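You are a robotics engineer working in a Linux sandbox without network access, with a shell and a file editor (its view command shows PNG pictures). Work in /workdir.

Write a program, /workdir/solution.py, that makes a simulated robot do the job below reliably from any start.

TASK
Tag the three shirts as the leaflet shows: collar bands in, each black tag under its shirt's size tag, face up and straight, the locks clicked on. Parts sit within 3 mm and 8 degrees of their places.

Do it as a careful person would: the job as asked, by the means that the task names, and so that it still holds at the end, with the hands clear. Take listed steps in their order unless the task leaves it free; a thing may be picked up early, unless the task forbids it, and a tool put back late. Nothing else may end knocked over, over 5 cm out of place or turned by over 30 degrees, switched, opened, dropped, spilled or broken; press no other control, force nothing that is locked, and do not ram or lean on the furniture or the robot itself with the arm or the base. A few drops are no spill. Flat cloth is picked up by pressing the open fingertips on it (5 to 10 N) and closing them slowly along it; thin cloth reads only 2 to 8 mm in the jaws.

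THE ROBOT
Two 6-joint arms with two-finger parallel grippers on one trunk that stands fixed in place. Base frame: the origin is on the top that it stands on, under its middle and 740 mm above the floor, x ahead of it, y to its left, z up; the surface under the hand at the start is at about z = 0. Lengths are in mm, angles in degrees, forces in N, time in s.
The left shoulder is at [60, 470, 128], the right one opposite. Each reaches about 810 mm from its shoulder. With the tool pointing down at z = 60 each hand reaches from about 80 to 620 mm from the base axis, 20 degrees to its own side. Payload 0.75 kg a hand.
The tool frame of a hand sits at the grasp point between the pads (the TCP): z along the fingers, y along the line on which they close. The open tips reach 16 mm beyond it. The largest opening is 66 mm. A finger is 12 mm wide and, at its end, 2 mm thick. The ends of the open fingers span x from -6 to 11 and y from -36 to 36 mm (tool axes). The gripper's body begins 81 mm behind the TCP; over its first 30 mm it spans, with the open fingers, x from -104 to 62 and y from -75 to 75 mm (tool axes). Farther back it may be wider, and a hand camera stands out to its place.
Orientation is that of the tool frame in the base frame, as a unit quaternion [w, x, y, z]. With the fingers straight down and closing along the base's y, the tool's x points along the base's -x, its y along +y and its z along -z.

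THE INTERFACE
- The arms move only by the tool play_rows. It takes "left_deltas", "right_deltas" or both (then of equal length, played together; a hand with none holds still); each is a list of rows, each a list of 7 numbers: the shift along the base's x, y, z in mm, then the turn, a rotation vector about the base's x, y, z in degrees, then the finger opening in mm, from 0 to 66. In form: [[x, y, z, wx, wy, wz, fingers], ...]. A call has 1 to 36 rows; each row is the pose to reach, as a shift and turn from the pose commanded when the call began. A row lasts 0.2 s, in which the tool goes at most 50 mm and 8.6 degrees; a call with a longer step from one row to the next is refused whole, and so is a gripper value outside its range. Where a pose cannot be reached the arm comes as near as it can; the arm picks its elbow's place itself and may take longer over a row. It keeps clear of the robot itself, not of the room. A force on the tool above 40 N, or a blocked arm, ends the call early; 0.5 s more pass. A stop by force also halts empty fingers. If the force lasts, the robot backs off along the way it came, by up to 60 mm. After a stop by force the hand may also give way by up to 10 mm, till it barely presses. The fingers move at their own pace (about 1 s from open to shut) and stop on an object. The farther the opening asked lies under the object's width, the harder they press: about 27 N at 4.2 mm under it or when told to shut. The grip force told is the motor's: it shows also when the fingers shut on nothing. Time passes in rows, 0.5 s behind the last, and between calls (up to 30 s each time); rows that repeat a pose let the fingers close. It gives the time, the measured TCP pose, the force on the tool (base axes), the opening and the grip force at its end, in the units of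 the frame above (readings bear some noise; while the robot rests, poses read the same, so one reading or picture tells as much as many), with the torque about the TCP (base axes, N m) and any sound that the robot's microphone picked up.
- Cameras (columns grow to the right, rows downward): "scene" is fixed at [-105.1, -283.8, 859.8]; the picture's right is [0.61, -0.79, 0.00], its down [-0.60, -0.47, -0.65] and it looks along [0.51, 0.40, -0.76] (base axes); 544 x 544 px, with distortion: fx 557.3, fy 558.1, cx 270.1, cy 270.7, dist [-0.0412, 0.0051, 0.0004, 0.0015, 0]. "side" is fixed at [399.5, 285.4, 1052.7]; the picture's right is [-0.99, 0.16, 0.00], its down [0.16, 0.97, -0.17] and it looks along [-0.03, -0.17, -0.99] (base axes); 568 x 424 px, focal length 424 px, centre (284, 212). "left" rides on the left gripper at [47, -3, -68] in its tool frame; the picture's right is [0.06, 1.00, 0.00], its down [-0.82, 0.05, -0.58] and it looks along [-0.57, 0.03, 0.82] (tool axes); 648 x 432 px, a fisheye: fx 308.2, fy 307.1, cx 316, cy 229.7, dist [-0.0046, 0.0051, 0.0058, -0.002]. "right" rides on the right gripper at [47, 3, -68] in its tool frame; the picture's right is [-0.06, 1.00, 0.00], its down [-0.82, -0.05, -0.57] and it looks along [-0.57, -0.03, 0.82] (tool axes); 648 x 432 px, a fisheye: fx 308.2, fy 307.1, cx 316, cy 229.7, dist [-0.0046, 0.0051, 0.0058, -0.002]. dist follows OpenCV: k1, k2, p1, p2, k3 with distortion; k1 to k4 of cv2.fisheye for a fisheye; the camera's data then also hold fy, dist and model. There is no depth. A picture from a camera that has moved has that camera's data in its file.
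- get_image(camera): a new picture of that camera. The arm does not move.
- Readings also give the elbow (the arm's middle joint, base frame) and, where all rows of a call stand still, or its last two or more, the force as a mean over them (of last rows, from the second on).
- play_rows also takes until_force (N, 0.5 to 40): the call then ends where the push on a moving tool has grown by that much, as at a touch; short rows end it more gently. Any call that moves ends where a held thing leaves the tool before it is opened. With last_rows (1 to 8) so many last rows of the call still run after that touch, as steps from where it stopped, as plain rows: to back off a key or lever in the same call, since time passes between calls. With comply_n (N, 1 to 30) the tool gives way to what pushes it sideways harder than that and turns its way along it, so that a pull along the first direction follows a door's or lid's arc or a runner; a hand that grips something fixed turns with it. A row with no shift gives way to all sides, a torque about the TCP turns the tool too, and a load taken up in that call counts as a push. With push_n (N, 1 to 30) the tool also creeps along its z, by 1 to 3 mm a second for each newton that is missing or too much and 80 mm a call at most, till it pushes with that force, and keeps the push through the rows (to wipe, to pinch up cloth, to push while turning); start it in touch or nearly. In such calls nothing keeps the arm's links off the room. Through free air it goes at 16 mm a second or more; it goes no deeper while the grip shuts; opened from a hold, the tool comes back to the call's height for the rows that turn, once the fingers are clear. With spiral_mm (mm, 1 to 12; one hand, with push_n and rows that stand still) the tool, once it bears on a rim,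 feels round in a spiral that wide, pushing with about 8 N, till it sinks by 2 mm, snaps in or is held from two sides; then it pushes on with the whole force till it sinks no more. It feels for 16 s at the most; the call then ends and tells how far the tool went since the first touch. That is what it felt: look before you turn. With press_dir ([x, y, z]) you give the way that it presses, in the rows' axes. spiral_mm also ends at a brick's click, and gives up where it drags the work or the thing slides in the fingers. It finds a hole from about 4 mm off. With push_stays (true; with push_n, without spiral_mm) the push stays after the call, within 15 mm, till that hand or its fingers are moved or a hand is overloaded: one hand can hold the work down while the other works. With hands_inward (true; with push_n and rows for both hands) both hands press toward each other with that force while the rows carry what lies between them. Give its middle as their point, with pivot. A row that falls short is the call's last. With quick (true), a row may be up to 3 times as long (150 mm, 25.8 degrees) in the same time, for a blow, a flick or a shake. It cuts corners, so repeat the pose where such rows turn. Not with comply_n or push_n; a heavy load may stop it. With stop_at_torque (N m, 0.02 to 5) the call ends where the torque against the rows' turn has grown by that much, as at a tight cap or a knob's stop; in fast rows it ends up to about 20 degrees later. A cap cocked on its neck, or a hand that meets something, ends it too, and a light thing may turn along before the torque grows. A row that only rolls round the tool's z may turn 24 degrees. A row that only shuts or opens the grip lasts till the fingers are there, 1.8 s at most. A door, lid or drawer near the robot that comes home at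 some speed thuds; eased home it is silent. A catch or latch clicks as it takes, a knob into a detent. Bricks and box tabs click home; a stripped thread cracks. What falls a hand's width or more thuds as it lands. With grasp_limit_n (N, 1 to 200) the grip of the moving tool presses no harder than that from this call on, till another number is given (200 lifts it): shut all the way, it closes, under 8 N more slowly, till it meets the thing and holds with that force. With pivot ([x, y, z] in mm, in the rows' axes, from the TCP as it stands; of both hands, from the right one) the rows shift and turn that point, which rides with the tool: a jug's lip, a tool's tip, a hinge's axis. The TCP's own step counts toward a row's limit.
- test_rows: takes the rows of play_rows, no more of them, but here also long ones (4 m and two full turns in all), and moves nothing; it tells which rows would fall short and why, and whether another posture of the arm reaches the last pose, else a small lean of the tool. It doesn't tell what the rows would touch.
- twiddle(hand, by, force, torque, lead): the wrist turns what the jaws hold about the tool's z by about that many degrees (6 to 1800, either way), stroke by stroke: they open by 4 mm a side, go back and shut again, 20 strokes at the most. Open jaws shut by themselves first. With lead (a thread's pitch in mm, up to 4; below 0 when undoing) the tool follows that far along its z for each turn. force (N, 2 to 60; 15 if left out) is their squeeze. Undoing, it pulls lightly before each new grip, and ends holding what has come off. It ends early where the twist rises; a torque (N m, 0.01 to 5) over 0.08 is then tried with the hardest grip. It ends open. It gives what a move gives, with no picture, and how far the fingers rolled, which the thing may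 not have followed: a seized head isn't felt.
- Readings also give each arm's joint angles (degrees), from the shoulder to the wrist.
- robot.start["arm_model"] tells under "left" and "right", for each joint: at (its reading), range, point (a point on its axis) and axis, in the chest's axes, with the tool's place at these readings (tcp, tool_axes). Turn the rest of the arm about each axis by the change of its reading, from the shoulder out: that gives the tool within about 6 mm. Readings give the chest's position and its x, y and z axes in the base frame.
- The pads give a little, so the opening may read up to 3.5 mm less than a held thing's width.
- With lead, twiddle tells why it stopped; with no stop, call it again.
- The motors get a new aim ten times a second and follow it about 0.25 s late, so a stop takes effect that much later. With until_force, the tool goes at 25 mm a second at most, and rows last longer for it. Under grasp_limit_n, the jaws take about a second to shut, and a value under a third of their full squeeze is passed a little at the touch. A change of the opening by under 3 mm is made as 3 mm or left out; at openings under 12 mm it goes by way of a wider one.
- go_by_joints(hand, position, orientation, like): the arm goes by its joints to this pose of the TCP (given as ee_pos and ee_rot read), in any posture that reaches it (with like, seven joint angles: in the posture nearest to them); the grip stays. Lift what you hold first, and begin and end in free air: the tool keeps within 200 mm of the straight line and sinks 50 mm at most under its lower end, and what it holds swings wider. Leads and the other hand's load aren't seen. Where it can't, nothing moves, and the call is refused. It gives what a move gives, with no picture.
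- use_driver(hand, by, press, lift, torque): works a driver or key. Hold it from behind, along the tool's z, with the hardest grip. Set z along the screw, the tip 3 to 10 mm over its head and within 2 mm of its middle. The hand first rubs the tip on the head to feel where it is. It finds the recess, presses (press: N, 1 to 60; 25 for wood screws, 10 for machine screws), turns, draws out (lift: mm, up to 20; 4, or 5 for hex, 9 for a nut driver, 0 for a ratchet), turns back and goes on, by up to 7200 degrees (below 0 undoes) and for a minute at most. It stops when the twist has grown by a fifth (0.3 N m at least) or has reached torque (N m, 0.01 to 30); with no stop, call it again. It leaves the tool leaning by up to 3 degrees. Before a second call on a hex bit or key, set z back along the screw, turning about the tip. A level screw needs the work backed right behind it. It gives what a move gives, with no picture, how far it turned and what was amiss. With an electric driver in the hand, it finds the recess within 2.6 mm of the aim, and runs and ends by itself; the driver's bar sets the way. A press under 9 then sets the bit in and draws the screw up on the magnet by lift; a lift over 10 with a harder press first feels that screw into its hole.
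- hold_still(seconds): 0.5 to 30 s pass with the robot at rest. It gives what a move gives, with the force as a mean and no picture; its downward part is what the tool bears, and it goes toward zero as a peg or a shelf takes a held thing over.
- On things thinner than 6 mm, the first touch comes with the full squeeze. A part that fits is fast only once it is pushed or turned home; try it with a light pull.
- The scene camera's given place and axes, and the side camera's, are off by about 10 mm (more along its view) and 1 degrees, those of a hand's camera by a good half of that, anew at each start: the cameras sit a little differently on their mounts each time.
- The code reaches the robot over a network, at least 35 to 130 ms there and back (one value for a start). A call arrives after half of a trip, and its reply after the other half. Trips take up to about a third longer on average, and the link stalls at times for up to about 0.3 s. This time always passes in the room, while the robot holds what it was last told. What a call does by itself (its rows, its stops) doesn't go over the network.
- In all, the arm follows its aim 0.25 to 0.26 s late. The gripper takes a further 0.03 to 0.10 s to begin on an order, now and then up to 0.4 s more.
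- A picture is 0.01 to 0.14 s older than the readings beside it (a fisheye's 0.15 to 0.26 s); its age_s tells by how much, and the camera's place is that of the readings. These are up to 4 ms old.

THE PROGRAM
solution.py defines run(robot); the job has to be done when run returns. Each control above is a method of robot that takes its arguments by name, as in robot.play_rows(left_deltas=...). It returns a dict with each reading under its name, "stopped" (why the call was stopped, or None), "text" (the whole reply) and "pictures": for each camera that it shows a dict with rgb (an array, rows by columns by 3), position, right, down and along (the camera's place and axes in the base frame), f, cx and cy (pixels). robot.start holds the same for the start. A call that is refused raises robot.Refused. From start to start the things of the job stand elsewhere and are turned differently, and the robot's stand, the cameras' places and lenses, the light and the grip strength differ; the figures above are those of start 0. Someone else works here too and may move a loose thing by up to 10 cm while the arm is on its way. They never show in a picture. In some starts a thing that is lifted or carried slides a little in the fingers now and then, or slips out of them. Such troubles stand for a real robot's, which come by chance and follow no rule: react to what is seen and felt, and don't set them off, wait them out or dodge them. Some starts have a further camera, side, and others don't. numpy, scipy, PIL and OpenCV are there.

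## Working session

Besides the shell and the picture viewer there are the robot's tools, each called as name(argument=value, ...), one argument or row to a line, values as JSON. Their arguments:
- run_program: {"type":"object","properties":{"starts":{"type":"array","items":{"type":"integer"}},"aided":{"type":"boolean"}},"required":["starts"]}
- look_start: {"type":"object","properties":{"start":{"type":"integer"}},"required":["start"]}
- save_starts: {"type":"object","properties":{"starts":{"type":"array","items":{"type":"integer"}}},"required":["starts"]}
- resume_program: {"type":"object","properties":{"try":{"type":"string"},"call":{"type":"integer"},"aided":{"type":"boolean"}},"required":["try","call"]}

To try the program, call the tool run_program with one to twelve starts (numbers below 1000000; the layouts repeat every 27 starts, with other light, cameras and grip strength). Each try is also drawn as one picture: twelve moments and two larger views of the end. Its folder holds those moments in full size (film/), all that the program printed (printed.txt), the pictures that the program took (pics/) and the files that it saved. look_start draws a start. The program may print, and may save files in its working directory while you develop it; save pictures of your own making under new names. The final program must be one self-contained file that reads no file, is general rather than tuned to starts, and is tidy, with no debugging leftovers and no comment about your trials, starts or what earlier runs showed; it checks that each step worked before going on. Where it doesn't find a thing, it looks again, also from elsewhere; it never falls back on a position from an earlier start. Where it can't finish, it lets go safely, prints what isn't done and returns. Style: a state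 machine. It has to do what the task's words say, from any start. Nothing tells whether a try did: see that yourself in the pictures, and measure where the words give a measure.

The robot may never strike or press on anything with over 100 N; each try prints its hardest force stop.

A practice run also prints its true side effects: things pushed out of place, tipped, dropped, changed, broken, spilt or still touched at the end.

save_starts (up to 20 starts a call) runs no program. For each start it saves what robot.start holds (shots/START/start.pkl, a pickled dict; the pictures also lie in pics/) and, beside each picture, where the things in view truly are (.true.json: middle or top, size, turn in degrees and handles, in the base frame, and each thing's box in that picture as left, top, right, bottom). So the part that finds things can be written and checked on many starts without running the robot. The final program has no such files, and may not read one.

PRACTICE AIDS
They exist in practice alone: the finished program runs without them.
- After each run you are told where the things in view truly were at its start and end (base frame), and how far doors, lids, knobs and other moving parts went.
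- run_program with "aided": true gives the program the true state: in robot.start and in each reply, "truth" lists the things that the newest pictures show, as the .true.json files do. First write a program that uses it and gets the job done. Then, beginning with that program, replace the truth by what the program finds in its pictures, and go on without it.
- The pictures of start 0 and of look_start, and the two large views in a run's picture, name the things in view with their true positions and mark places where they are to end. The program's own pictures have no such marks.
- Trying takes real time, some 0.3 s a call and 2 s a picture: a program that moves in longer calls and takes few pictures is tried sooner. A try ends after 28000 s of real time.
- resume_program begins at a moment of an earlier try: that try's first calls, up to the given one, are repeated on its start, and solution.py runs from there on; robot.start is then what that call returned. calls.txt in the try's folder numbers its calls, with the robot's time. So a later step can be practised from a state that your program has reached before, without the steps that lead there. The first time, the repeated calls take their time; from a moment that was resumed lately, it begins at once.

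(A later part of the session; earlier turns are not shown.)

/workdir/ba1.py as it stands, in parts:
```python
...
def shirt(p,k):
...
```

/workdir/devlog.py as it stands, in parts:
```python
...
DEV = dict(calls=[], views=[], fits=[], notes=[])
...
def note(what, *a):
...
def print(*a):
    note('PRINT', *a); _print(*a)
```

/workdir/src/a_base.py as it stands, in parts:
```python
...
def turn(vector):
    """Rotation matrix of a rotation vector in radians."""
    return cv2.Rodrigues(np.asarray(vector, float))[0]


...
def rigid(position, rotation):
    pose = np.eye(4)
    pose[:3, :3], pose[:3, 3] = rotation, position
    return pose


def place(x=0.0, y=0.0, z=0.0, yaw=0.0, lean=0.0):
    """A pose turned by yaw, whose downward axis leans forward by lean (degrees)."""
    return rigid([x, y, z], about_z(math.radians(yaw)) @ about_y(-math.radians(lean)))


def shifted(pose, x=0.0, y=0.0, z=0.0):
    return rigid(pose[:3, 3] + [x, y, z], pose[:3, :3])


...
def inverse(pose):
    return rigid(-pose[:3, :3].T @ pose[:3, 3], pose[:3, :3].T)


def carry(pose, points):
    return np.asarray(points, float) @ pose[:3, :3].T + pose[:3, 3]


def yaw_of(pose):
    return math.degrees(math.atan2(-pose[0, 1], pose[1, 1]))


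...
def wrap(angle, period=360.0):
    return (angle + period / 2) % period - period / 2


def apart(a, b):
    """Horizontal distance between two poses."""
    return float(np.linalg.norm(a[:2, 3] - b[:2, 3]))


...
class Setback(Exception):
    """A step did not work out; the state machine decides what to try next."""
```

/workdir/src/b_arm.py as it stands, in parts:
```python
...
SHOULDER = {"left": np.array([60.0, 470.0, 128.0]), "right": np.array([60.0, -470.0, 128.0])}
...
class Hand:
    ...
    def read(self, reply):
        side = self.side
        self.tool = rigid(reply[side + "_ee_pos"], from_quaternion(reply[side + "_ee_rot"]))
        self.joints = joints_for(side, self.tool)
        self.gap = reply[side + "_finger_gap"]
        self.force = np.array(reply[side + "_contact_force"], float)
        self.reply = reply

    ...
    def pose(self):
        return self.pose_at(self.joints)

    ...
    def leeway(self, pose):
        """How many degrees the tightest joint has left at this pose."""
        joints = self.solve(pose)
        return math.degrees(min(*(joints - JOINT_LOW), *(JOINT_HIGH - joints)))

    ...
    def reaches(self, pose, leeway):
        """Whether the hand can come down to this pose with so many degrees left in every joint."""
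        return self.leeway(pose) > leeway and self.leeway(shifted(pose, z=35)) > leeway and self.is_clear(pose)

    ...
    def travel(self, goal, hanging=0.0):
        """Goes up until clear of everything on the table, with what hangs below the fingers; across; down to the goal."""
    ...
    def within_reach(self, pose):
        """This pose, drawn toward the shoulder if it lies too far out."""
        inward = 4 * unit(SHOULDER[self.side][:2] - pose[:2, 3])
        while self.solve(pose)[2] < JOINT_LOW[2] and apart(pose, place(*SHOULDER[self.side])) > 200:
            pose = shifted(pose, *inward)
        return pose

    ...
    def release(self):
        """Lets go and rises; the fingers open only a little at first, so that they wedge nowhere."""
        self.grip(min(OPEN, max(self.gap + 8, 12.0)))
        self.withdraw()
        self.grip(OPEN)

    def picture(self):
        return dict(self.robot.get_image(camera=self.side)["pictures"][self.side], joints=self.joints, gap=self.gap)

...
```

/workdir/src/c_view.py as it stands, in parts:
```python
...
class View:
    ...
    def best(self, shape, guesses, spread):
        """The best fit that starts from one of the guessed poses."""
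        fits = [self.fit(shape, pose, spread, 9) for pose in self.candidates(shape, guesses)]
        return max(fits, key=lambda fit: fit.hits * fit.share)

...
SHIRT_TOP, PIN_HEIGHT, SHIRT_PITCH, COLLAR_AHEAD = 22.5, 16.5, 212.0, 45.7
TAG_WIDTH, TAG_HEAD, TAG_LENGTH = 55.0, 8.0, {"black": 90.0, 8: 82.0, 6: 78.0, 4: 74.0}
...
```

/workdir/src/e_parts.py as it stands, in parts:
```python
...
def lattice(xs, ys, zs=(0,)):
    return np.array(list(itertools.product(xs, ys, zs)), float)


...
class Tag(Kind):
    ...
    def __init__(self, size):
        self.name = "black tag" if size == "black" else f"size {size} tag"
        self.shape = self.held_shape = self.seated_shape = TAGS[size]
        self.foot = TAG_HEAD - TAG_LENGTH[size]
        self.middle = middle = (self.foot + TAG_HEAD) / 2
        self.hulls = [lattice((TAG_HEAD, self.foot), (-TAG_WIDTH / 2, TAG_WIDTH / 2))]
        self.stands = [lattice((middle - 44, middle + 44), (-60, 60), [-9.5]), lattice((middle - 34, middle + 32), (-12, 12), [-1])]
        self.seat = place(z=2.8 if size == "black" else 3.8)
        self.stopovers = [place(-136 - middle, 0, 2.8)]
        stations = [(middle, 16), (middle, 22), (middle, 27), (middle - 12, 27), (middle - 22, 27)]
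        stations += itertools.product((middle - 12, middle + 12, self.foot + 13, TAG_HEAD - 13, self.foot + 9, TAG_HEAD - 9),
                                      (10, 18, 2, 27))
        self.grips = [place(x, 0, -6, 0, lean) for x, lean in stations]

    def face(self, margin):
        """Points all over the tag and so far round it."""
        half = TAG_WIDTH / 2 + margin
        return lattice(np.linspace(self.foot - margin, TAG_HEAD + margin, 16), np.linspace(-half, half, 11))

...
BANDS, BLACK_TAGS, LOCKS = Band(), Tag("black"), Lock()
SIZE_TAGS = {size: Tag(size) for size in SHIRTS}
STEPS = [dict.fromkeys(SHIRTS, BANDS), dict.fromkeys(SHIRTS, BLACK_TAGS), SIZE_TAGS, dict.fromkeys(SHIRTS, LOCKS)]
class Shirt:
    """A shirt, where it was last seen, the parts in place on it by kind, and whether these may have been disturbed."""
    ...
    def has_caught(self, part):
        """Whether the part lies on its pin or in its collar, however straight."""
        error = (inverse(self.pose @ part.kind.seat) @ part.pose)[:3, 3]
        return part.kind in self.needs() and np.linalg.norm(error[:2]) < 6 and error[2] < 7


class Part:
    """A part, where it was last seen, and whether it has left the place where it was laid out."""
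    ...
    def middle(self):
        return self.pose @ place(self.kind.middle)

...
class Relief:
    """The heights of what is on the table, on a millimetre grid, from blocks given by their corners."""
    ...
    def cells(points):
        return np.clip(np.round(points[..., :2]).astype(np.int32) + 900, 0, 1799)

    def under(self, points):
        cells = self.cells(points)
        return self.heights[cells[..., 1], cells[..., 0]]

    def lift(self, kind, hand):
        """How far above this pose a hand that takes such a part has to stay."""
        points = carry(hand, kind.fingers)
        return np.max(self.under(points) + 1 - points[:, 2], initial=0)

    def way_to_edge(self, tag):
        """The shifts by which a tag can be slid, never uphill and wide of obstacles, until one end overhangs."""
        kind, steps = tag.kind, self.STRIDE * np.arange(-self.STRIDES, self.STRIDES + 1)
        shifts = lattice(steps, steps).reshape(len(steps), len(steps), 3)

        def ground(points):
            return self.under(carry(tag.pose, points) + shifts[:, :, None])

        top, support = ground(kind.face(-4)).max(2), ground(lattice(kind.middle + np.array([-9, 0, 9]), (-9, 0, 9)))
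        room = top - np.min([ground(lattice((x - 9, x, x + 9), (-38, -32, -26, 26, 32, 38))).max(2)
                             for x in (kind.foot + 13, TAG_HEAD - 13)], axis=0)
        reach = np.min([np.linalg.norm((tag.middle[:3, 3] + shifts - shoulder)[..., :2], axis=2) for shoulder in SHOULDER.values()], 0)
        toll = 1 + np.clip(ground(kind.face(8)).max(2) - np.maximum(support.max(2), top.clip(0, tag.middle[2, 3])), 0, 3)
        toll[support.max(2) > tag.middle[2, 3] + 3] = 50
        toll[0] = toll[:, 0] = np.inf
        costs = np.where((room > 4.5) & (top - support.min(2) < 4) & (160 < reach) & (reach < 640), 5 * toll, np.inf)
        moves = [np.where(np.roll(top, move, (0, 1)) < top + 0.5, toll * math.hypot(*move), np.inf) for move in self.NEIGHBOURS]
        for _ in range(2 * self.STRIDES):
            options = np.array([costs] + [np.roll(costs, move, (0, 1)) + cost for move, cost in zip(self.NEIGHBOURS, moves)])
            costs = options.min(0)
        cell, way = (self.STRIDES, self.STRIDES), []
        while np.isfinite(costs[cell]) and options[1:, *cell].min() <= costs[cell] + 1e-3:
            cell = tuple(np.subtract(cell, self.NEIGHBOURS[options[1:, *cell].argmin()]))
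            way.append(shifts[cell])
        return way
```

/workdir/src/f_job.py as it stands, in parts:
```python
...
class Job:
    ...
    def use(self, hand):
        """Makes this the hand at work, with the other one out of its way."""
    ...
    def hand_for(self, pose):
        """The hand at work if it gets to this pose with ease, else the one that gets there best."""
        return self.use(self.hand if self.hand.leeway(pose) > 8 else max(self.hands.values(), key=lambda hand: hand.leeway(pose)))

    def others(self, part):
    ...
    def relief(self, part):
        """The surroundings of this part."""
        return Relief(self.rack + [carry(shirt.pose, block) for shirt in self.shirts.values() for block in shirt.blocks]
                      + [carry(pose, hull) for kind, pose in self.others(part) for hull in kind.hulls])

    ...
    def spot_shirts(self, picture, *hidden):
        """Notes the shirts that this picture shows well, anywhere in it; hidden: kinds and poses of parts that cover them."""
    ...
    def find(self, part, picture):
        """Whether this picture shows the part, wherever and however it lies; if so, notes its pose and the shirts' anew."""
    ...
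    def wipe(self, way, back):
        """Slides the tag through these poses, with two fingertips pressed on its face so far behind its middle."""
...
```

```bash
                return [first, last]
        return None

    # ---- moving

    def holds(self):
        return self.held is not None and self.part.kind.gaps[0] < self.hand.gap < self.part.kind.gaps[1]

    def hanging(self):
        """How far the held part reaches below the fingertips."""
        pose = self.hand.pose
        return max(0.0, pose[2, 3] - carry(pose @ self.held, np.vstack(self.part.kind.hulls))[:, 2].min())

    def over(self, rise, back=0.0):
        """The hand's pose that puts the held part so far above its spot."""
        return self.leg.shirt.pose @ place(-back, 0, rise) @ self.leg.spot @ inverse(self.held)

    def divert(self):
        """Sends the held part to the first stopover within reach."""
        leg = self.leg
        for leg.shirt, leg.spot in self.stopovers(self.part.kind):
            leg.final = False
            if self.hand.leeway(self.over(15)) > 0:
                return

    def let_go(self):
        hand, kind = self.hand, self.part.kind
        self.part.pose, self.part.astray = hand.pose @ self.held, True
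        hand.grip(kind.opening)
        self.held = None
        hand.move(shifted(hand.pose, z=kind.headroom + 15), 5)
        hand.grip(OPEN)

    def wipe(self, way, back):
        """Slides the tag through these poses, with two fingertips pressed on its face so far behind its middle."""
        tag, touches = self.part, [place(self.part.kind.middle - back, 0, 0, 0, lean) for lean in (10, 20, 0, 30, 40, -10)]
        choices = ((hand, touch) for leeway, hand, touch in itertools.product((8, 0), self.hands.values(), touches)
                   if all(hand.reaches(pose @ touch, leeway) for pose in (tag.pose, way[-1])))
        hand, touch = next(choices, (None, None))
        if hand is None:
            raise Setback(f"the {tag.kind.name} is out of reach")
        self.use(hand).travel(hand.within_reach(shifted(tag.pose @ touch, z=35)))
        before = tag.pose
        self.see_part(6)
        hand.grip(26.0)
        hand.settle(shifted(tag.pose @ touch, z=6), 1.5)
        hand.lower(7)
        touch = inverse(before) @ hand.pose
        hand.follow([hand.joints] * 2 + [hand.solve(pose @ touch) for pose in way], touching=True, push=10)
        tag.pose = hand.pose @ inverse(touch)
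        hand.release()

    # ---- the states

    def prepare(self):
        """Looks around with both hands, calibrates them by what they saw, and notes all shirts and parts."""
        for hand in self.hands.values():
            hand.anchor(50)
        pictures = {}
        for side, lookouts in LOOKOUTS.items():
            hand = self.use(self.hands[side])
            hand.move(at_height(lookouts[0], 240))
            pictures[hand] = []
            for pose in lookouts:
                hand.move(pose)
                pictures[hand].append(hand.picture())
            fit = find_fingers(hand, pictures[hand])
            note("fingers", side, fit, np.eye(4))
            if fit.has(60, 0.7):
                hand.mount = inverse(fit.pose) @ hand.mount
            for picture in pictures[hand]:
                self.spot_shirts(picture)
        self.spot_parts([hand.view(picture) for hand in pictures for picture in pictures[hand]])
        return self.choose

    def survey(self):
        """Looks around again, from other places than before, until all that is still needed has been seen."""
        self.surveys += 1
        ahead, aside = ((0, 0), (30, 60), (-30, -60), (50, -30), (-50, 30))[self.surveys % 5]
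        for side, lookouts in LOOKOUTS.items():
            for pose in lookouts:
                hand = self.use(self.hands[side])
                hand.travel(hand.within_reach(shifted(pose, ahead, aside)))
                picture = hand.picture()
                self.spot_shirts(picture)
                if self.lost and self.lost.kind in self.missing() and self.find(self.lost, picture):
                    self.part = self.lost
                    self.parts.append(self.part)
                    return self.seek
                self.spot_parts([hand.view(picture)])
                if len(self.shirts) == len(SHIRTS) and not self.missing():
                    return self.choose
        return self.choose

    def choose(self):
        """Picks the next carry of the first step that is not yet done on all shirts."""
        self.part = self.leg = None
        if len(self.shirts) < len(SHIRTS):
            raise Setback("not all shirts are in sight")
        if not any(part.astray and isinstance(part.kind, Tag) for part in self.parts):
            for self.shirt in self.shirts.values():
                if self.shirt.disturbed:
                    return self.review
        for step in STEPS:
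            waiting = [shirt for shirt in self.shirts.values() if step[shirt.size] not in shirt.wears]
            if not waiting:
                continue
            routes, costs = {}, np.full((len(self.parts), len(waiting)), 1e6)
            for (i, part), (j, shirt) in itertools.product(enumerate(self.parts), enumerate(waiting)):
                route = part.kind is step[shirt.size] and self.route(part, shirt)
                if route:
                    routes[i, j], costs[i, j] = route, 1000 * len(route) + apart(part.pose, shirt.pose) ** 2 / 1000
            for i, part in enumerate(self.parts):
                if part.astray and isinstance(part.kind, Tag) and part.kind in step.values() and costs[i].min() == 1e6:
                    self.part = part
                    return self.drag
            pairs = [pair for pair in zip(*linear_sum_assignment(costs)) if pair in routes]
            if not pairs:
                self.parts = [part for part in self.parts if part.kind not in step.values()]
                raise Setback(f"no {step[waiting[0].size].name} is in sight and in reach")
            pair = max(pairs, key=lambda pair: (self.parts[pair[0]].astray, len(routes[pair])))
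            self.part, self.leg = self.parts[pair[0]], routes[pair][0]
            note("choose", self.part.kind.name, self.leg)
            return self.pick
        return self.leave

    def pick(self):
        part, kind, grip = self.part, self.part.kind, self.leg.turned @ self.leg.grip
        hand, above = self.use(self.leg.hand), place(z=kind.headroom - grip[2, 3])
        hand.grip(OPEN)
        hand.travel(hand.within_reach(shifted(part.pose @ above @ grip, z=45)))
        self.see_part(15)
        if not hand.reaches(part.pose @ grip, -1):
            return self.choose
        hand.move(part.pose @ above @ grip, 15)
        self.see_part(3)
        lift = self.relief(part).lift(kind, part.pose @ grip)
        if lift > part.slack + 1:
            return self.choose
        hand.grip(kind.opening)
        hand.settle(part.pose @ place(z=lift) @ grip, 1.0, 5)
        if lift > 1.5:
            part.slack = 2.5
            hand.lower(2.5)
        self.origin, self.held, hand.heard = part.middle, inverse(hand.pose) @ part.pose @ self.leg.turned, ""
        hand.grip(0.0, kind.squeeze)
        note("gap", hand.gap, kind.name, round(lift, 1))
        if not self.holds():
            raise Setback(f"the fingers missed the {kind.name}")
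        hand.move(hand.within_reach(at_height(hand.pose, CRUISE + self.hanging())), 8)
        self.see_held()
        return self.bring

    def bring(self):
        hand, leg, kind = self.hand, self.leg, self.part.kind
        if hand.leeway(self.over(15)) < 0:
            self.divert()
        self.shirt, back = leg.shirt, (leg.spot @ inverse(self.held))[0, 3] + 40
        hand.travel(hand.within_reach(self.over(42, back)), self.hanging())
        self.see_shirt(self.shirt, self.see_held())
        if not leg.final:
            return self.set_down
        return {BANDS: self.insert, LOCKS: self.cap}.get(kind, self.thread)

    def set_down(self):
        """Puts the part down at a stopover."""
        self.hand.travel(self.over(14), self.hanging())
        self.hand.settle(self.over(9), 1.5)
        self.hand.move(self.over(self.part.kind.drop), 2)
        self.let_go()
        self.part.pose = self.leg.shirt.pose @ self.leg.spot
        return self.choose

    def insert(self):
        """Lowers the band into the collar."""
        hand = self.hand
        hand.move(hand.within_reach(self.over(40)))
        hand.move(self.over(15), 8)
        self.see_shirt(self.shirt, self.see_held())
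        hand.settle(self.over(13), 1.0)
        hand.move(self.over(5), 1.5)
        self.see_shirt(self.shirt, self.see_held(SEATED_BAND))
        hand.move(self.over(-0.5), 1.5)
        self.let_go()
        return self.check

    def thread(self):
        """Lowers the tag's hole over the pin, and lets go once the tag is seen below the pin's tip."""
        hand, tip = self.hand, PIN_HEIGHT - self.leg.spot[2, 3]
        for _ in range(4):
            hand.move(self.over(tip + 6), 8)
            self.see_shirt(self.shirt, self.see_held())
            hand.settle(self.over(tip + 3), 1.0)
            hand.move(self.over(tip - 4), 1.5)
            self.see_shirt(self.shirt, self.see_held())
            hole = inverse(self.shirt.pose) @ hand.pose @ self.held
            note("hole", hole)
            if hole[2, 3] < PIN_HEIGHT - 1.5:
                hand.move(self.over(tip - 6), 1.5)
                self.let_go()
                return self.check
        raise Setback(f"the {self.part.kind.name} does not go onto the pin")

    def cap(self):
        """Sets the lock over the pin, and presses as hard as the fingers' hold on it allows."""
        hand = self.hand

        def rise():
            return (hand.pose - self.over(0))[2, 3]

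        for _ in range(3):
            hand.move(self.over(LOCK_ON_TIP + 7), 8)
            self.see_shirt(self.shirt, self.see_held())
            hand.settle(self.over(LOCK_ON_TIP + 3, -1), 0.7)
            hand.lower(rise() - 4)
            note("cap", (hand.pose - self.over(0))[:3, 3], hand.force)
            if hand.bear_down(self.over(0, -1), (3, 4, 5), lambda: rise() < LOCK_ON_TIP - 1.7):
                hand.move(self.over(1.5, -1), 1.5, touching=True)
                hand.bear_down(self.over(0, -1), range(12, 33, 5), lambda: "snap" in hand.heard or rise() < -3)
                self.part.clicked = "snap" in hand.heard
                self.let_go()
                return self.check
        raise Setback("the lock does not go over the pin")

    def press(self):
        """Presses on the lock's top with the edge of the shut fingertips until it clicks."""
        hand = self.hand
        tips = self.shirt.pose @ LOCKS.seat @ place(lean=16) @ place(5.5)
        hand.grip(0.0)
        hand.move(shifted(tips, z=14), 12)
        hand.settle(shifted(tips, z=5), 0.7)
        hand.lower(5)
        self.part.clicked = hand.bear_down(hand.pose, (10, 16, 21, 25, 28, 31, 20, 12), lambda: "snap" in hand.heard)
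        hand.release()
        if not self.part.clicked:
            raise Setback("the lock did not click")
        return self.check

    def check(self):
        """Looks, with the hand clear, whether the part sits as it should."""
        shirt, part, kind = self.shirt, self.part, self.part.kind
        lookout = shirt.pose @ place(-30, 0, 60, 0, 15)
        hand = self.hand_for(lookout)
        hand.travel(hand.within_reach(lookout))
        picture = hand.picture()
        view = hand.view(picture)
        view.hide_part(kind, shirt.pose @ kind.seat, 9)
        view.hide_part(kind, part.pose, 9)
        self.see_shirt(shirt, view)
        seat, view = shirt.pose @ kind.seat, hand.view(picture)
        if LOCKS in shirt.wears:
            view.hide_part(LOCKS, shirt.pose @ LOCKS.seat)
        guess = seat @ place(yaw=yaw_of(part.pose) - yaw_of(seat))
        fit = view.search(kind.seated_shape, guess, kind.seated, 0 if kind is LOCKS else 5)
        note("check", kind.name, fit, seat)
        if not (part.clicked or fit.has(*kind.plainly)):
            raise Setback(f"the {kind.name} is not on shirt {shirt.size}")
        part.pose = fit.pose
        if not (part.clicked or kind.sits(inverse(seat) @ fit.pose)):
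            print(f"The {kind.name} does not yet sit right on shirt {shirt.size}.")
            return self.straighten if isinstance(kind, Tag) and shirt.has_caught(part) else self.choose
        if kind is LOCKS and not part.clicked:
            return self.press
        self.parts.remove(part)
        shirt.wears[kind], shirt.disturbed = part, kind is LOCKS
        self.setbacks = self.states = 0
        return self.choose

    def review(self):
        """Has the uppermost tag of a shirt checked again, which may have been turned since it was put on."""
        shirt, shirt.disturbed = self.shirt, False
        for kind in (SIZE_TAGS[shirt.size], BLACK_TAGS):
            if kind in shirt.wears:
                self.part = shirt.wears.pop(kind)
                self.parts.append(self.part)
                return self.check
        return self.choose

    def straighten(self):
        """Turns a tag that hangs askew on its pin."""
        seat = self.shirt.pose @ self.part.kind.seat
        askew = wrap(yaw_of(self.part.pose) - yaw_of(seat))
        pose = self.part.pose
        self.wipe([pose @ place(yaw=-yaw) for yaw in np.linspace(0, askew, 2 + round(abs(askew) / 3))], 20)
        return self.check

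    def drag(self):
        """Slides a tag that lies too flat to be gripped toward an edge."""
        way = self.relief(self.part).way_to_edge(self.part)
        note("drag", self.part.kind.name, self.part.pose, len(way), way[-1:])
        if not way:
            raise Setback(f"the {self.part.kind.name} can neither be gripped nor slid")
        self.wipe([shifted(self.part.pose, *shift) for shift in way[:16]], 0)
        return self.seek

    def seek(self):
        """Looks for the part from above: where it was lost, around there, and back along the way it came."""
        part, origin = self.part, self.part.middle if self.origin is None else self.origin
        spots = part.middle[:3, 3] + lattice((0, 70, -70, 140), (0, 70, -70, 140, -140)) + 12 * (self.setbacks % 3 - 1)
        spots = sorted(spots, key=lambda spot: 2 * apart(place(*spot), part.middle) + apart(place(*spot), origin))
        for x, y, _ in spots[:10]:
            lookout = place(np.clip(x - 20, 190, 460), y, 105, 0, np.interp(x, (350, 500), (-5, 10)))
            hand = self.hand_for(lookout)
            hand.travel(hand.within_reach(lookout))
            if self.find(part, hand.picture()):
                self.shirt = next((shirt for shirt in self.shirts.values() if shirt.has_caught(part)), None)
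                return self.check if self.shirt else self.choose
        self.lost = part
        self.parts.remove(part)
        raise Setback(f"the {part.kind.name} is lost")

    def recover(self):
        """Gets the hand clear after a setback; carries on with a part that it still holds, else looks for it."""
        hand, part = self.hand, self.part
        if part and part.kind is LOCKS and "snap" in hand.heard and self.held is not None:
            part.clicked = True
        if self.holds() and not part.clicked:
            hand.withdraw()
            self.spot_shirts(hand.picture(), (part.kind, hand.pose @ self.held))
            if self.setbacks % 3:
                return self.bring
            self.divert()
            return self.set_down
        if self.held is not None:
            part.pose, self.held = hand.pose @ self.held, None
        hand.release()
        return self.survey if part not in self.parts else self.check if part.clicked else self.seek

    def leave(self):
        """Puts down what is still held, and takes both hands out of the way."""
        if self.holds() and not self.part.clicked:
            self.hand.withdraw()
            self.divert()
            self.set_down()
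        for hand in self.hands.values():
            hand.release()
            hand.travel(PARK[hand.side])


def run(robot):
    Job(robot).run()
E
cat plan.py; python3 --version
```

```text
from off import *
import sys
import off; off.note=lambda *a: None
class Rob:
    def __init__(s,i): s.start=tr.start(i); s.n=0
    def test_rows(s,**kw):
        s.n+=1
        rows=list(kw.values())[0]; h=s.job.hands['left']; d=np.array(rows[-1])
        p=rigid(h.aim[:3,3]+d[:3],turn(np.radians(d[3:6]))@h.aim[:3,:3])@TIP_IN_TOOL
        o=p[:2,3]-[60,470]; ln=-np.degrees(np.arcsin((about_z(-math.radians(yaw_of(p)))@p[:3,:3])[0,2])); ok=np.linalg.norm(o)>119+12+0.65*abs(wrap(yaw_of(p)-np.degrees(np.arctan2(o[1],o[0]))))+1.1*max(ln+14,0)
        return dict(text='' if ok else 'fall short')
for i in range(27):
    r=Rob(i); job=Job(r); r.job=job
    for t in tr.truth(i):
        n, (x, y, z), yaw = t['name'], t['centre'], t['yaw'] + 90
        if n == 'shirt board':
            for size, dy in ((6, 212), (4, 0), (8, -212)): job.shirts[size] = Shirt(size); job.shirts[size].pose = place(x, y, SHIRT_TOP, yaw) @ place(38, dy)
        elif n == 'collar band': job.parts.append(Part(BANDS, place(x, y, 20, wrap(yaw, 180))))
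        elif n == 'tag lock': job.parts.append(Part(LOCKS, place(x, y, 19)))
        elif n.endswith(' tag'):
            k = BLACK_TAGS if 'black' in n else SIZE_TAGS[dict(six=6, four=4, eight=8)[n.split()[1]]]
            job.parts.append(Part(k, place(x, y, 14.5, yaw) @ place(-k.middle)))
    out=[]; t0=time.time()
    try:
        while job.choose()==job.pick:
            L,p=job.leg,job.part
            lean=-np.degrees(np.arcsin((about_z(-math.radians(yaw_of(L.grip)))@L.grip[:3,:3])[0,2]))
            lw=min(L.hand.leeway(p.pose@L.turned@L.grip),L.hand.leeway(L.shirt.pose@L.spot@L.grip))
            out.append(f"{p.kind.name[:1] if p.kind in (BANDS,LOCKS,BLACK_TAGS) else p.kind.name[5]}{L.hand.side[0].upper()}{lean:.0f}"+(f"y{yaw_of(L.spot@L.grip):.0f}" if abs(yaw_of(L.spot@L.grip))>1 else '')+('>' if L.final else '~')+str(L.shirt.size)+('!%d'%lw if lw<14 else ''))
            if L.final: L.shirt.wears.append(p.kind); job.parts.remove(p)
            else: p.pose,p.shirt=L.shirt.pose@L.spot,L.shirt
    except Setback as e: out.append(str(e)+str(len(job.parts)))
    print(i,len(out),' '.join(out),'%d tests %.0fs'%(r.n,time.time()-t0))
Python 3.13.15
```

```bash
cd /workdir && python3 - <<'E'
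def sub(p, pairs):
    s=open(p).read()
    for a,b in pairs:
        assert s.count(a)==1,(a,s.count(a))
        s=s.replace(a,b)
    open(p,'w').write(s)
sub('src/e_parts.py',[('''        cell, way = (self.STRIDES, self.STRIDES), []
        while np.isfinite(costs[cell]) and options[1:, *cell].min() <= costs[cell] + 1e-3:
            cell = tuple(np.subtract(cell, self.NEIGHBOURS[options[1:, *cell].argmin()]))
            way.append(shifts[cell])
''','''        cell, way, options = (self.STRIDES, self.STRIDES), [], options[1:].transpose(1, 2, 0)
        while np.isfinite(costs[cell]) and options[cell].min() <= costs[cell] + 1e-3:
            cell = tuple(np.subtract(cell, self.NEIGHBOURS[options[cell].argmin()]))
            way.append(shifts[cell])
'''),
('''        costs = np.where((room > 4.5) & (top - support.min(2) < 4) & (160 < reach) & (reach < 640), 5 * toll, np.inf)
''','''        goals = (room > 4.5) & (top - support.min(2) < 4) & (160 < reach) & (reach < 640) & (np.linalg.norm(shifts, axis=2) > 7)
        costs = np.where(goals, 5 * toll, np.inf)
''')])
sub('src/f_job.py',[('''        """The hand at work if it gets to this pose with ease, else the one that gets there best."""
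        return self.use(self.hand if self.hand.leeway(pose) > 8 else max(self.hands.values(), key=lambda hand: hand.leeway(pose)))
''','''        """The hand at work if it gets to this pose, else the one on that side."""
        return self.use(self.hand if self.hand.leeway(pose) > 2 else self.hands["left" if pose[1, 3] > 0 else "right"])
'''),
('''        if not any(part.astray and isinstance(part.kind, Tag) for part in self.parts):
            for self.shirt in self.shirts.values():
                if self.shirt.disturbed:
                    return self.review
''','''        for self.shirt in self.shirts.values():
            if self.shirt.disturbed and all(apart(part.middle, self.shirt.pose @ place(-37)) > 75 for part in self.parts):
                return self.review
'''),
('''                    self.part = part
                    return self.drag''','''                    self.part, self.origin = part, part.middle
                    return self.drag'''),
('''            note("choose", self.part.kind.name, self.leg)
''','''            self.origin = self.part.middle
            note("choose", self.part.kind.name, self.leg)
'''),
('''self.origin, self.held, hand.heard = part.middle, inverse(hand.pose) @ part.pose @ self.leg.turned, ""''','''self.held, hand.heard = inverse(hand.pose) @ part.pose @ self.leg.turned, ""'''),
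('''        part, origin = self.part, self.part.middle if self.origin is None else self.origin
''','''        part = self.part
'''),
("apart(place(*spot), origin))","apart(place(*spot), self.origin))"),
('''np.interp(x, (350, 500), (-5, 10)))
            hand = self.hand_for(lookout)
            hand.travel(hand.within_reach(lookout))
            if self.find(part, hand.picture()):
                self.shirt = next((shirt for shirt in self.shirts.values() if shirt.has_caught(part)), None)
                return self.check if self.shirt else self.choose
''','''np.interp(x, (150, 250, 350, 500), (-25, -5, -5, 10)))
            hand = self.hand_for(lookout)
            if hand.reaches(hand.within_reach(lookout), -2):
                hand.travel(hand.within_reach(lookout))
                if self.find(part, hand.picture()):
                    self.shirt = next((shirt for shirt in self.shirts.values() if shirt.has_caught(part)), None)
                    return self.check if self.shirt else self.choose
'''),
('''            print(f"The {kind.name} does not yet sit right on shirt {shirt.size}.")
''','''            print(f"The {kind.name} does not yet sit right on shirt {shirt.size}.")
            self.setbacks += 1
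'''),
('''        hand.release()
        return self.survey if part not in self.parts else self.check if part.clicked else self.seek
''','''        hand.release()
        if part and part.clicked:
            self.spot_shirts(hand.picture())
            return self.check
        return self.seek if part in self.parts else self.survey
''')])
sub('plan.py',[("job.parts.append(Part(k, place(x, y, 14.5, yaw) @ place(-k.middle)))","job.parts.append(Part(k, place(x, y, 14.5, yaw) @ place(-k.middle))); job.rack+=[carry(job.parts[-1].pose,b) for b in k.stands]"),
("L.shirt.wears.append(p.kind)","L.shirt.wears[p.kind]=p"),("p.pose,p.shirt=L.shirt.pose@L.spot,L.shirt","p.pose,p.astray=L.shirt.pose@L.spot,True")])
E
python3 plan.py | cut -c1-170 | awk 'NR%3==1 || /!|sight/'
cat > t.py <<'E'
from off import *
sh=Shirt(4); sh.pose=place(330,50,SHIRT_TOP,4); sh2=Shirt(6); sh2.pose=sh.pose@place(0,212)
blocks=[carry(s.pose,b) for s in (sh,sh2) for b in s.blocks]
for y in (-70,12,94,176): blocks+=[carry(place(537,y,14.5),b) for b in BLACK_TAGS.stands]
blocks+=[carry(place(537,y,14.5),BLACK_TAGS.hulls[0]) for y in (12,94)]
rel=Relief(blocks)
im=cv2.cvtColor(np.uint8(np.clip(rel.heights*5,0,255)),cv2.COLOR_GRAY2BGR)
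cases=[(BLACK_TAGS,sh.pose@place(-10,50,0.7)),(SIZE_TAGS[4],sh.pose@place(-30,-45,0.7,20)),(SIZE_TAGS[6],sh2.pose@place(-12,0,2.8)),
 (BLACK_TAGS,sh2.pose@place(60,-50,12)@rigid([0,0,0],turn([0.4,0,0]))),(SIZE_TAGS[8],place(535,50,15.5)),(SIZE_TAGS[4],place(535,135,10)@rigid([0,0,0],turn([-0.2,0,0]))),(BLACK_TAGS,sh.pose@place(-30,106,0.7))]
for k,p in cases:
    t=time.time(); part=Part(k,p); w=rel.way_to_edge(part)
    print(k.name,len(w),w[-1:],round(min(rel.lift(k,p@g) for g in k.grips),1),w and round(min(rel.lift(k,shifted(p,*w[-1])@g) for g in k.grips),1),round(time.time()-t,2))
    for q,c in ((p,(0,0,255)),(shifted(p,*w[-1]) if w else p,(0,255,0))): cv2.polylines(im,[cv2.convexHull(rel.cells(carry(q,k.hulls[0])))],True,c,1)
    if w: cv2.polylines(im,[rel.cells(part.middle[:3,3]+np.array([[0,0,0]]+w))],False,(0,255,255),1)
cv2.imwrite('v/a.png',cv2.resize(im[760:1320,1000:1500],None,fx=1.3,fy=1.3))
E
python3 t.py
```

```text
0 15 cL-10~4 cR10>8 cL10>6 cL10>4 bL16>6 bL16>4 bR27>8!10 8L16~4 8R10>8 6L16>6 4R16>4 lR16~4 lL16>6 lR16>4 lR16>8 3 tests 1s
1 15 cL10~4 cR10>8 cL10>4 cL10>6 bL16>6 bL16>4 bR27>8!9 8L16~4 8R27>8 6L16>6 4R16>4 lR16~4 lL16>6 lR16y20>4 lR16>8 1 tests 1s
3 15 cL10~4 cR10>8 cL-10y20>6 cL10>4 bL16>6 bL16>4 bR22>8 8L16~4 8R10>8 6L22>6 4R16>4 lR16~4 lL16>6 lR16>4 lR16>8 10 tests 1s
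6 15 cL10~4 cR10>8 cL-10>6 cL10>4 bL16>6 bL16>4 bR27>8!9 8L16~4 8R10>8 6L16>6 4R22>4 lR16~4 lL16>6 lR16y40>4 lR16>8 3 tests 1s
7 15 cL10~4 cR10>8 cL10>6 cL10>4 bL16>6 bL16>4 bR27>8!6 8L16~4 8R18>8 6L16>6 4R27>4 lR16~4 lL16>6 lR16y40>4 lR16>8 1 tests 1s
9 16 cL10~4 cR10>8 cL-20>6 cL10>4 bL16~4 bR10>8 bL16>6 bL16>4 8L16~4 8R10>8 6L16>6 4R22>4 lR16~4 lL16>6 lR16>4 lR16>8 10 tests 1s
10 15 cL-10~4 cR10>8 cL10>6 cL10>4 bL16>6 bL16>4 bR27>8!10 8L16~4 8R10>8 6L16>6 4R16>4 lR16~4 lL16>6 lR16>4 lR16>8 3 tests 1s
12 15 cL-20y-20~4 cR10>8 cL10>6 cL10>4 bL16~4 bR10>8 bL16>6 bL16>4 8L16~4 8R10>8 6L16>6 4L22>4 lL28>6!9 lR16y20>4 lR16>8 57 tests 1s
15 15 cL10~4 cR10>8 cL-0>6 cL10>4 bL16>6 bL16>4 bR27>8 8L16~4 8R10>8 6L16>6 4R16>4 lR16~4 lL16>6 lR16y20>4 lR16>8 1 tests 1s
18 15 cL10~4 cR10>8 cL-20>4 cL10>6 bL16>6 bL16>4 bR27>8!9 8L16~4 8R10>8 6L16>6 4R22>4 lR16~4 lL16>6 lR16y20>4 lR16>8 5 tests 1s
20 15 cL10~4 cR10>8 cL-0>6 cL10>4 bL16~4 bR10>8 bL16>6 bL16>4 8L16~4 8R10>8 6L16>6 4L16>4 lL28>6!10 lR16>4 lR16>8 3 tests 1s
21 15 cL10~4 cR10>8 cL10>6 cL10>4 bL16>6 bL16>4 bR27>8!9 8L16~4 8R10>8 6L16>6 4R16>4 lR16~4 lL16>6 lR16>4 lR16>8 1 tests 1s
23 15 cL-20~4 cR10>8 cL10>6 cL10>4 bL16~4 bR10>8 bL16>6 bL16>4 8L16~4 8R10>8 6L16>6 4L22>4 lL28>6!6 lR16y20>4 lR16>8 5 tests 1s
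24 15 cL-0y-20~4 cR10>8 cL10>6 cL10>4 bL16>6 bL16>4 bR27>8!9 8L16~4 8R10>8 6L16>6 4R16>4 lR16~4 lL16>6 lR16>4 lR16>8 38 tests 1s
26 15 cL10~4 cR10>8 cL-0>4 cL10>6 bL16>6 bL16>4 bR27>8!9 8L16~4 8R10>8 6L16>6 4R16>4 lR16~4 lL16>6 lR16y20>4 lR16>8 1 tests 1s
black tag 25 [array([100.,  36.,   0.])] 6.2 0.0 0.12
size 4 tag 0 [] 6.2 [] 0.09
size 6 tag 24 [array([-96.,   0.,   0.])] 4.1 0.0 0.09
black tag 15 [array([ 36., -24.,   0.])] 8.0 0.0 0.1
size 8 tag 7 [array([28., 24.,  0.])] 6.2 0.0 0.09
size 4 tag 31 [array([28., 92.,  0.])] 17.5 4.0 0.09
black tag 31 [array([124., -12.,   0.])] 6.2 0.0 0.09
```

View /workdir/v/a.png

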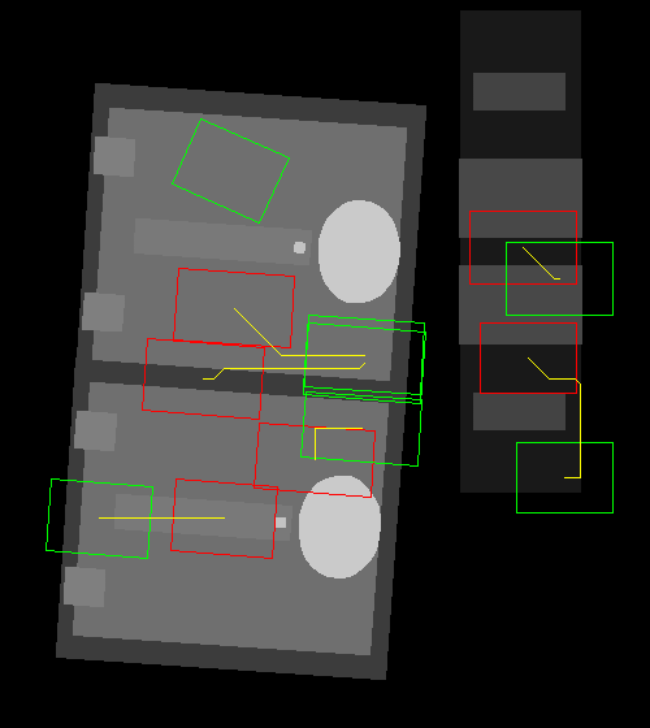

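```bash
cd /workdir && cat > ed.py <<'E'
def sub(p, pairs):
    s=open(p).read()
    for a,b in pairs:
        assert s.count(a)==1,(a,s.count(a))
        s=s.replace(a,b)
    open(p,'w').write(s)
E
python3 - <<'E'
from ed import sub
s=open('src/e_parts.py').read()
i=s.index("    def way_to_edge")
s=s[:i]+'''    def way_to_edge(self, kind, pose):
        """The poses through which a tag can be slid, never uphill and wide of obstacles, until one end overhangs."""
        steps, middle = self.STRIDE * np.arange(-self.STRIDES, self.STRIDES + 1), carry(pose, [kind.middle, 0, 0])
        shifts = lattice(steps, steps).reshape(len(steps), len(steps), 3)

        def ground(points):
            return self.under(carry(pose, points) + shifts[:, :, None])

        top, support = ground(kind.face(-4)).max(2), ground(lattice(kind.middle + np.array([-8, 0, 8]), (-8, 0, 8)))
        room = top - np.min([ground(lattice((x - 8, x, x + 8), (-37, -32, -27, 27, 32, 37))).max(2)
                             for x in (kind.foot + 11, TAG_HEAD - 11)], axis=0)
        reach = np.min([np.linalg.norm((middle + shifts - shoulder)[..., :2], axis=2) for shoulder in SHOULDER.values()], axis=0)
        goals = ((room > 4.5) & (top - support.min(2) < 4) & (np.linalg.norm(shifts, axis=2) > 7)
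                 & (160 < reach) & (reach < 640) & (self.under(middle + shifts + [120, 0, 0]) < 100))
        toll = 1 + np.clip(ground(kind.face(8)).max(2) - np.maximum(support.max(2), top.clip(0, middle[2])), 0, 3)
        toll[support.max(2) > middle[2] + 3] = 50
        toll[0] = toll[:, 0] = np.inf
        costs = np.where(goals, 5 * toll, np.inf)
        moves = [np.where(np.roll(top, move, (0, 1)) < top + 0.5, toll * math.hypot(*move), np.inf) for move in self.NEIGHBOURS]
        for _ in range(2 * self.STRIDES):
            options = np.stack([np.roll(costs, move, (0, 1)) + cost for move, cost in zip(self.NEIGHBOURS, moves)], -1)
            costs = np.minimum(costs, options.min(2))
        cell, way = (self.STRIDES, self.STRIDES), []
        while np.isfinite(costs[cell]) and options[cell].min() <= costs[cell] + 1e-3:
            cell = tuple(np.subtract(cell, self.NEIGHBOURS[options[cell].argmin()]))
            way.append(shifted(pose, *shifts[cell]))
        return way
'''
open('src/e_parts.py','w').write(s)
sub('src/e_parts.py',[('''        self.stands = [lattice((middle - 44, middle + 44), (-60, 60), [-9.5]), lattice((middle - 34, middle + 32), (-12, 12), [-1])]
''','''        self.stands = [lattice((middle - 44, middle + 44), (-60, 60), [-9.5]),  # the rack
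                       lattice((middle - 34, middle + 32), (-12, 12), [-1]),  # its riser
                       lattice((middle + 130, middle + 250), (-150, 150), [250])]  # room left to the leaflet
''')])
sub('src/f_job.py',[('''        way = self.relief(self.part).way_to_edge(self.part)
        note("drag", self.part.kind.name, self.part.pose, len(way), way[-1:])
        if not way:
            raise Setback(f"the {self.part.kind.name} can neither be gripped nor slid")
        self.wipe([shifted(self.part.pose, *shift) for shift in way[:16]], 0)
        return self.seek
''','''        tag, relief = self.part, self.relief(self.part)
        askew = wrap(yaw_of(tag.pose) - yaw_of(self.shirt.pose), 180)
        turns = [tag.middle @ place(yaw=-yaw) @ place(-tag.kind.middle) for yaw in np.linspace(0, askew, 2 + round(abs(askew) / 3))]
        for count, pose in enumerate(turns):
            way = relief.way_to_edge(tag.kind, pose)
            if way:
                note("drag", tag.kind.name, tag.pose, count, len(way), way[-1])
                self.wipe((turns[:count + 1] + way)[:19], 0)
                return self.seek
        raise Setback(f"the {tag.kind.name} can neither be gripped nor slid")
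''')])
E
sed -i 's/w=rel.way_to_edge(part)/w=[q[:3,3]-p[:3,3] for q in rel.way_to_edge(k,p)]/' t.py; python3 t.py
cat > e14.py <<'E'
import random
def TROUBLE(name):
    n = DEV.setdefault('troubled', {}); n[name] = n.get(name, 0) + 1
    if 'tag' in name and n[name] <= (4 if 'black' in name else 1) and random.random() < 0.85:
        return random.choice([random.randint(5, 36), random.randint(15, 30), random.randint(18, 36), random.randint(22, 85)])
del STEPS[3]
E
./mk.sh e14.py
```

```text
black tag 24 [array([96., 36.,  0.])] 6.2 0.0 0.17
size 4 tag 0 [] 6.2 [] 0.13
size 6 tag 23 [array([-92.,   0.,   0.])] 4.1 0.0 0.13
black tag 14 [array([ 32., -24.,   0.])] 8.0 0.0 0.14
size 8 tag 7 [array([-28., -16.,   0.])] 6.2 0.0 0.13
size 4 tag 32 [array([-44.,  92.,   0.])] 17.5 4.0 0.13
black tag 30 [array([120., -12.,   0.])] 6.2 0.0 0.13
```

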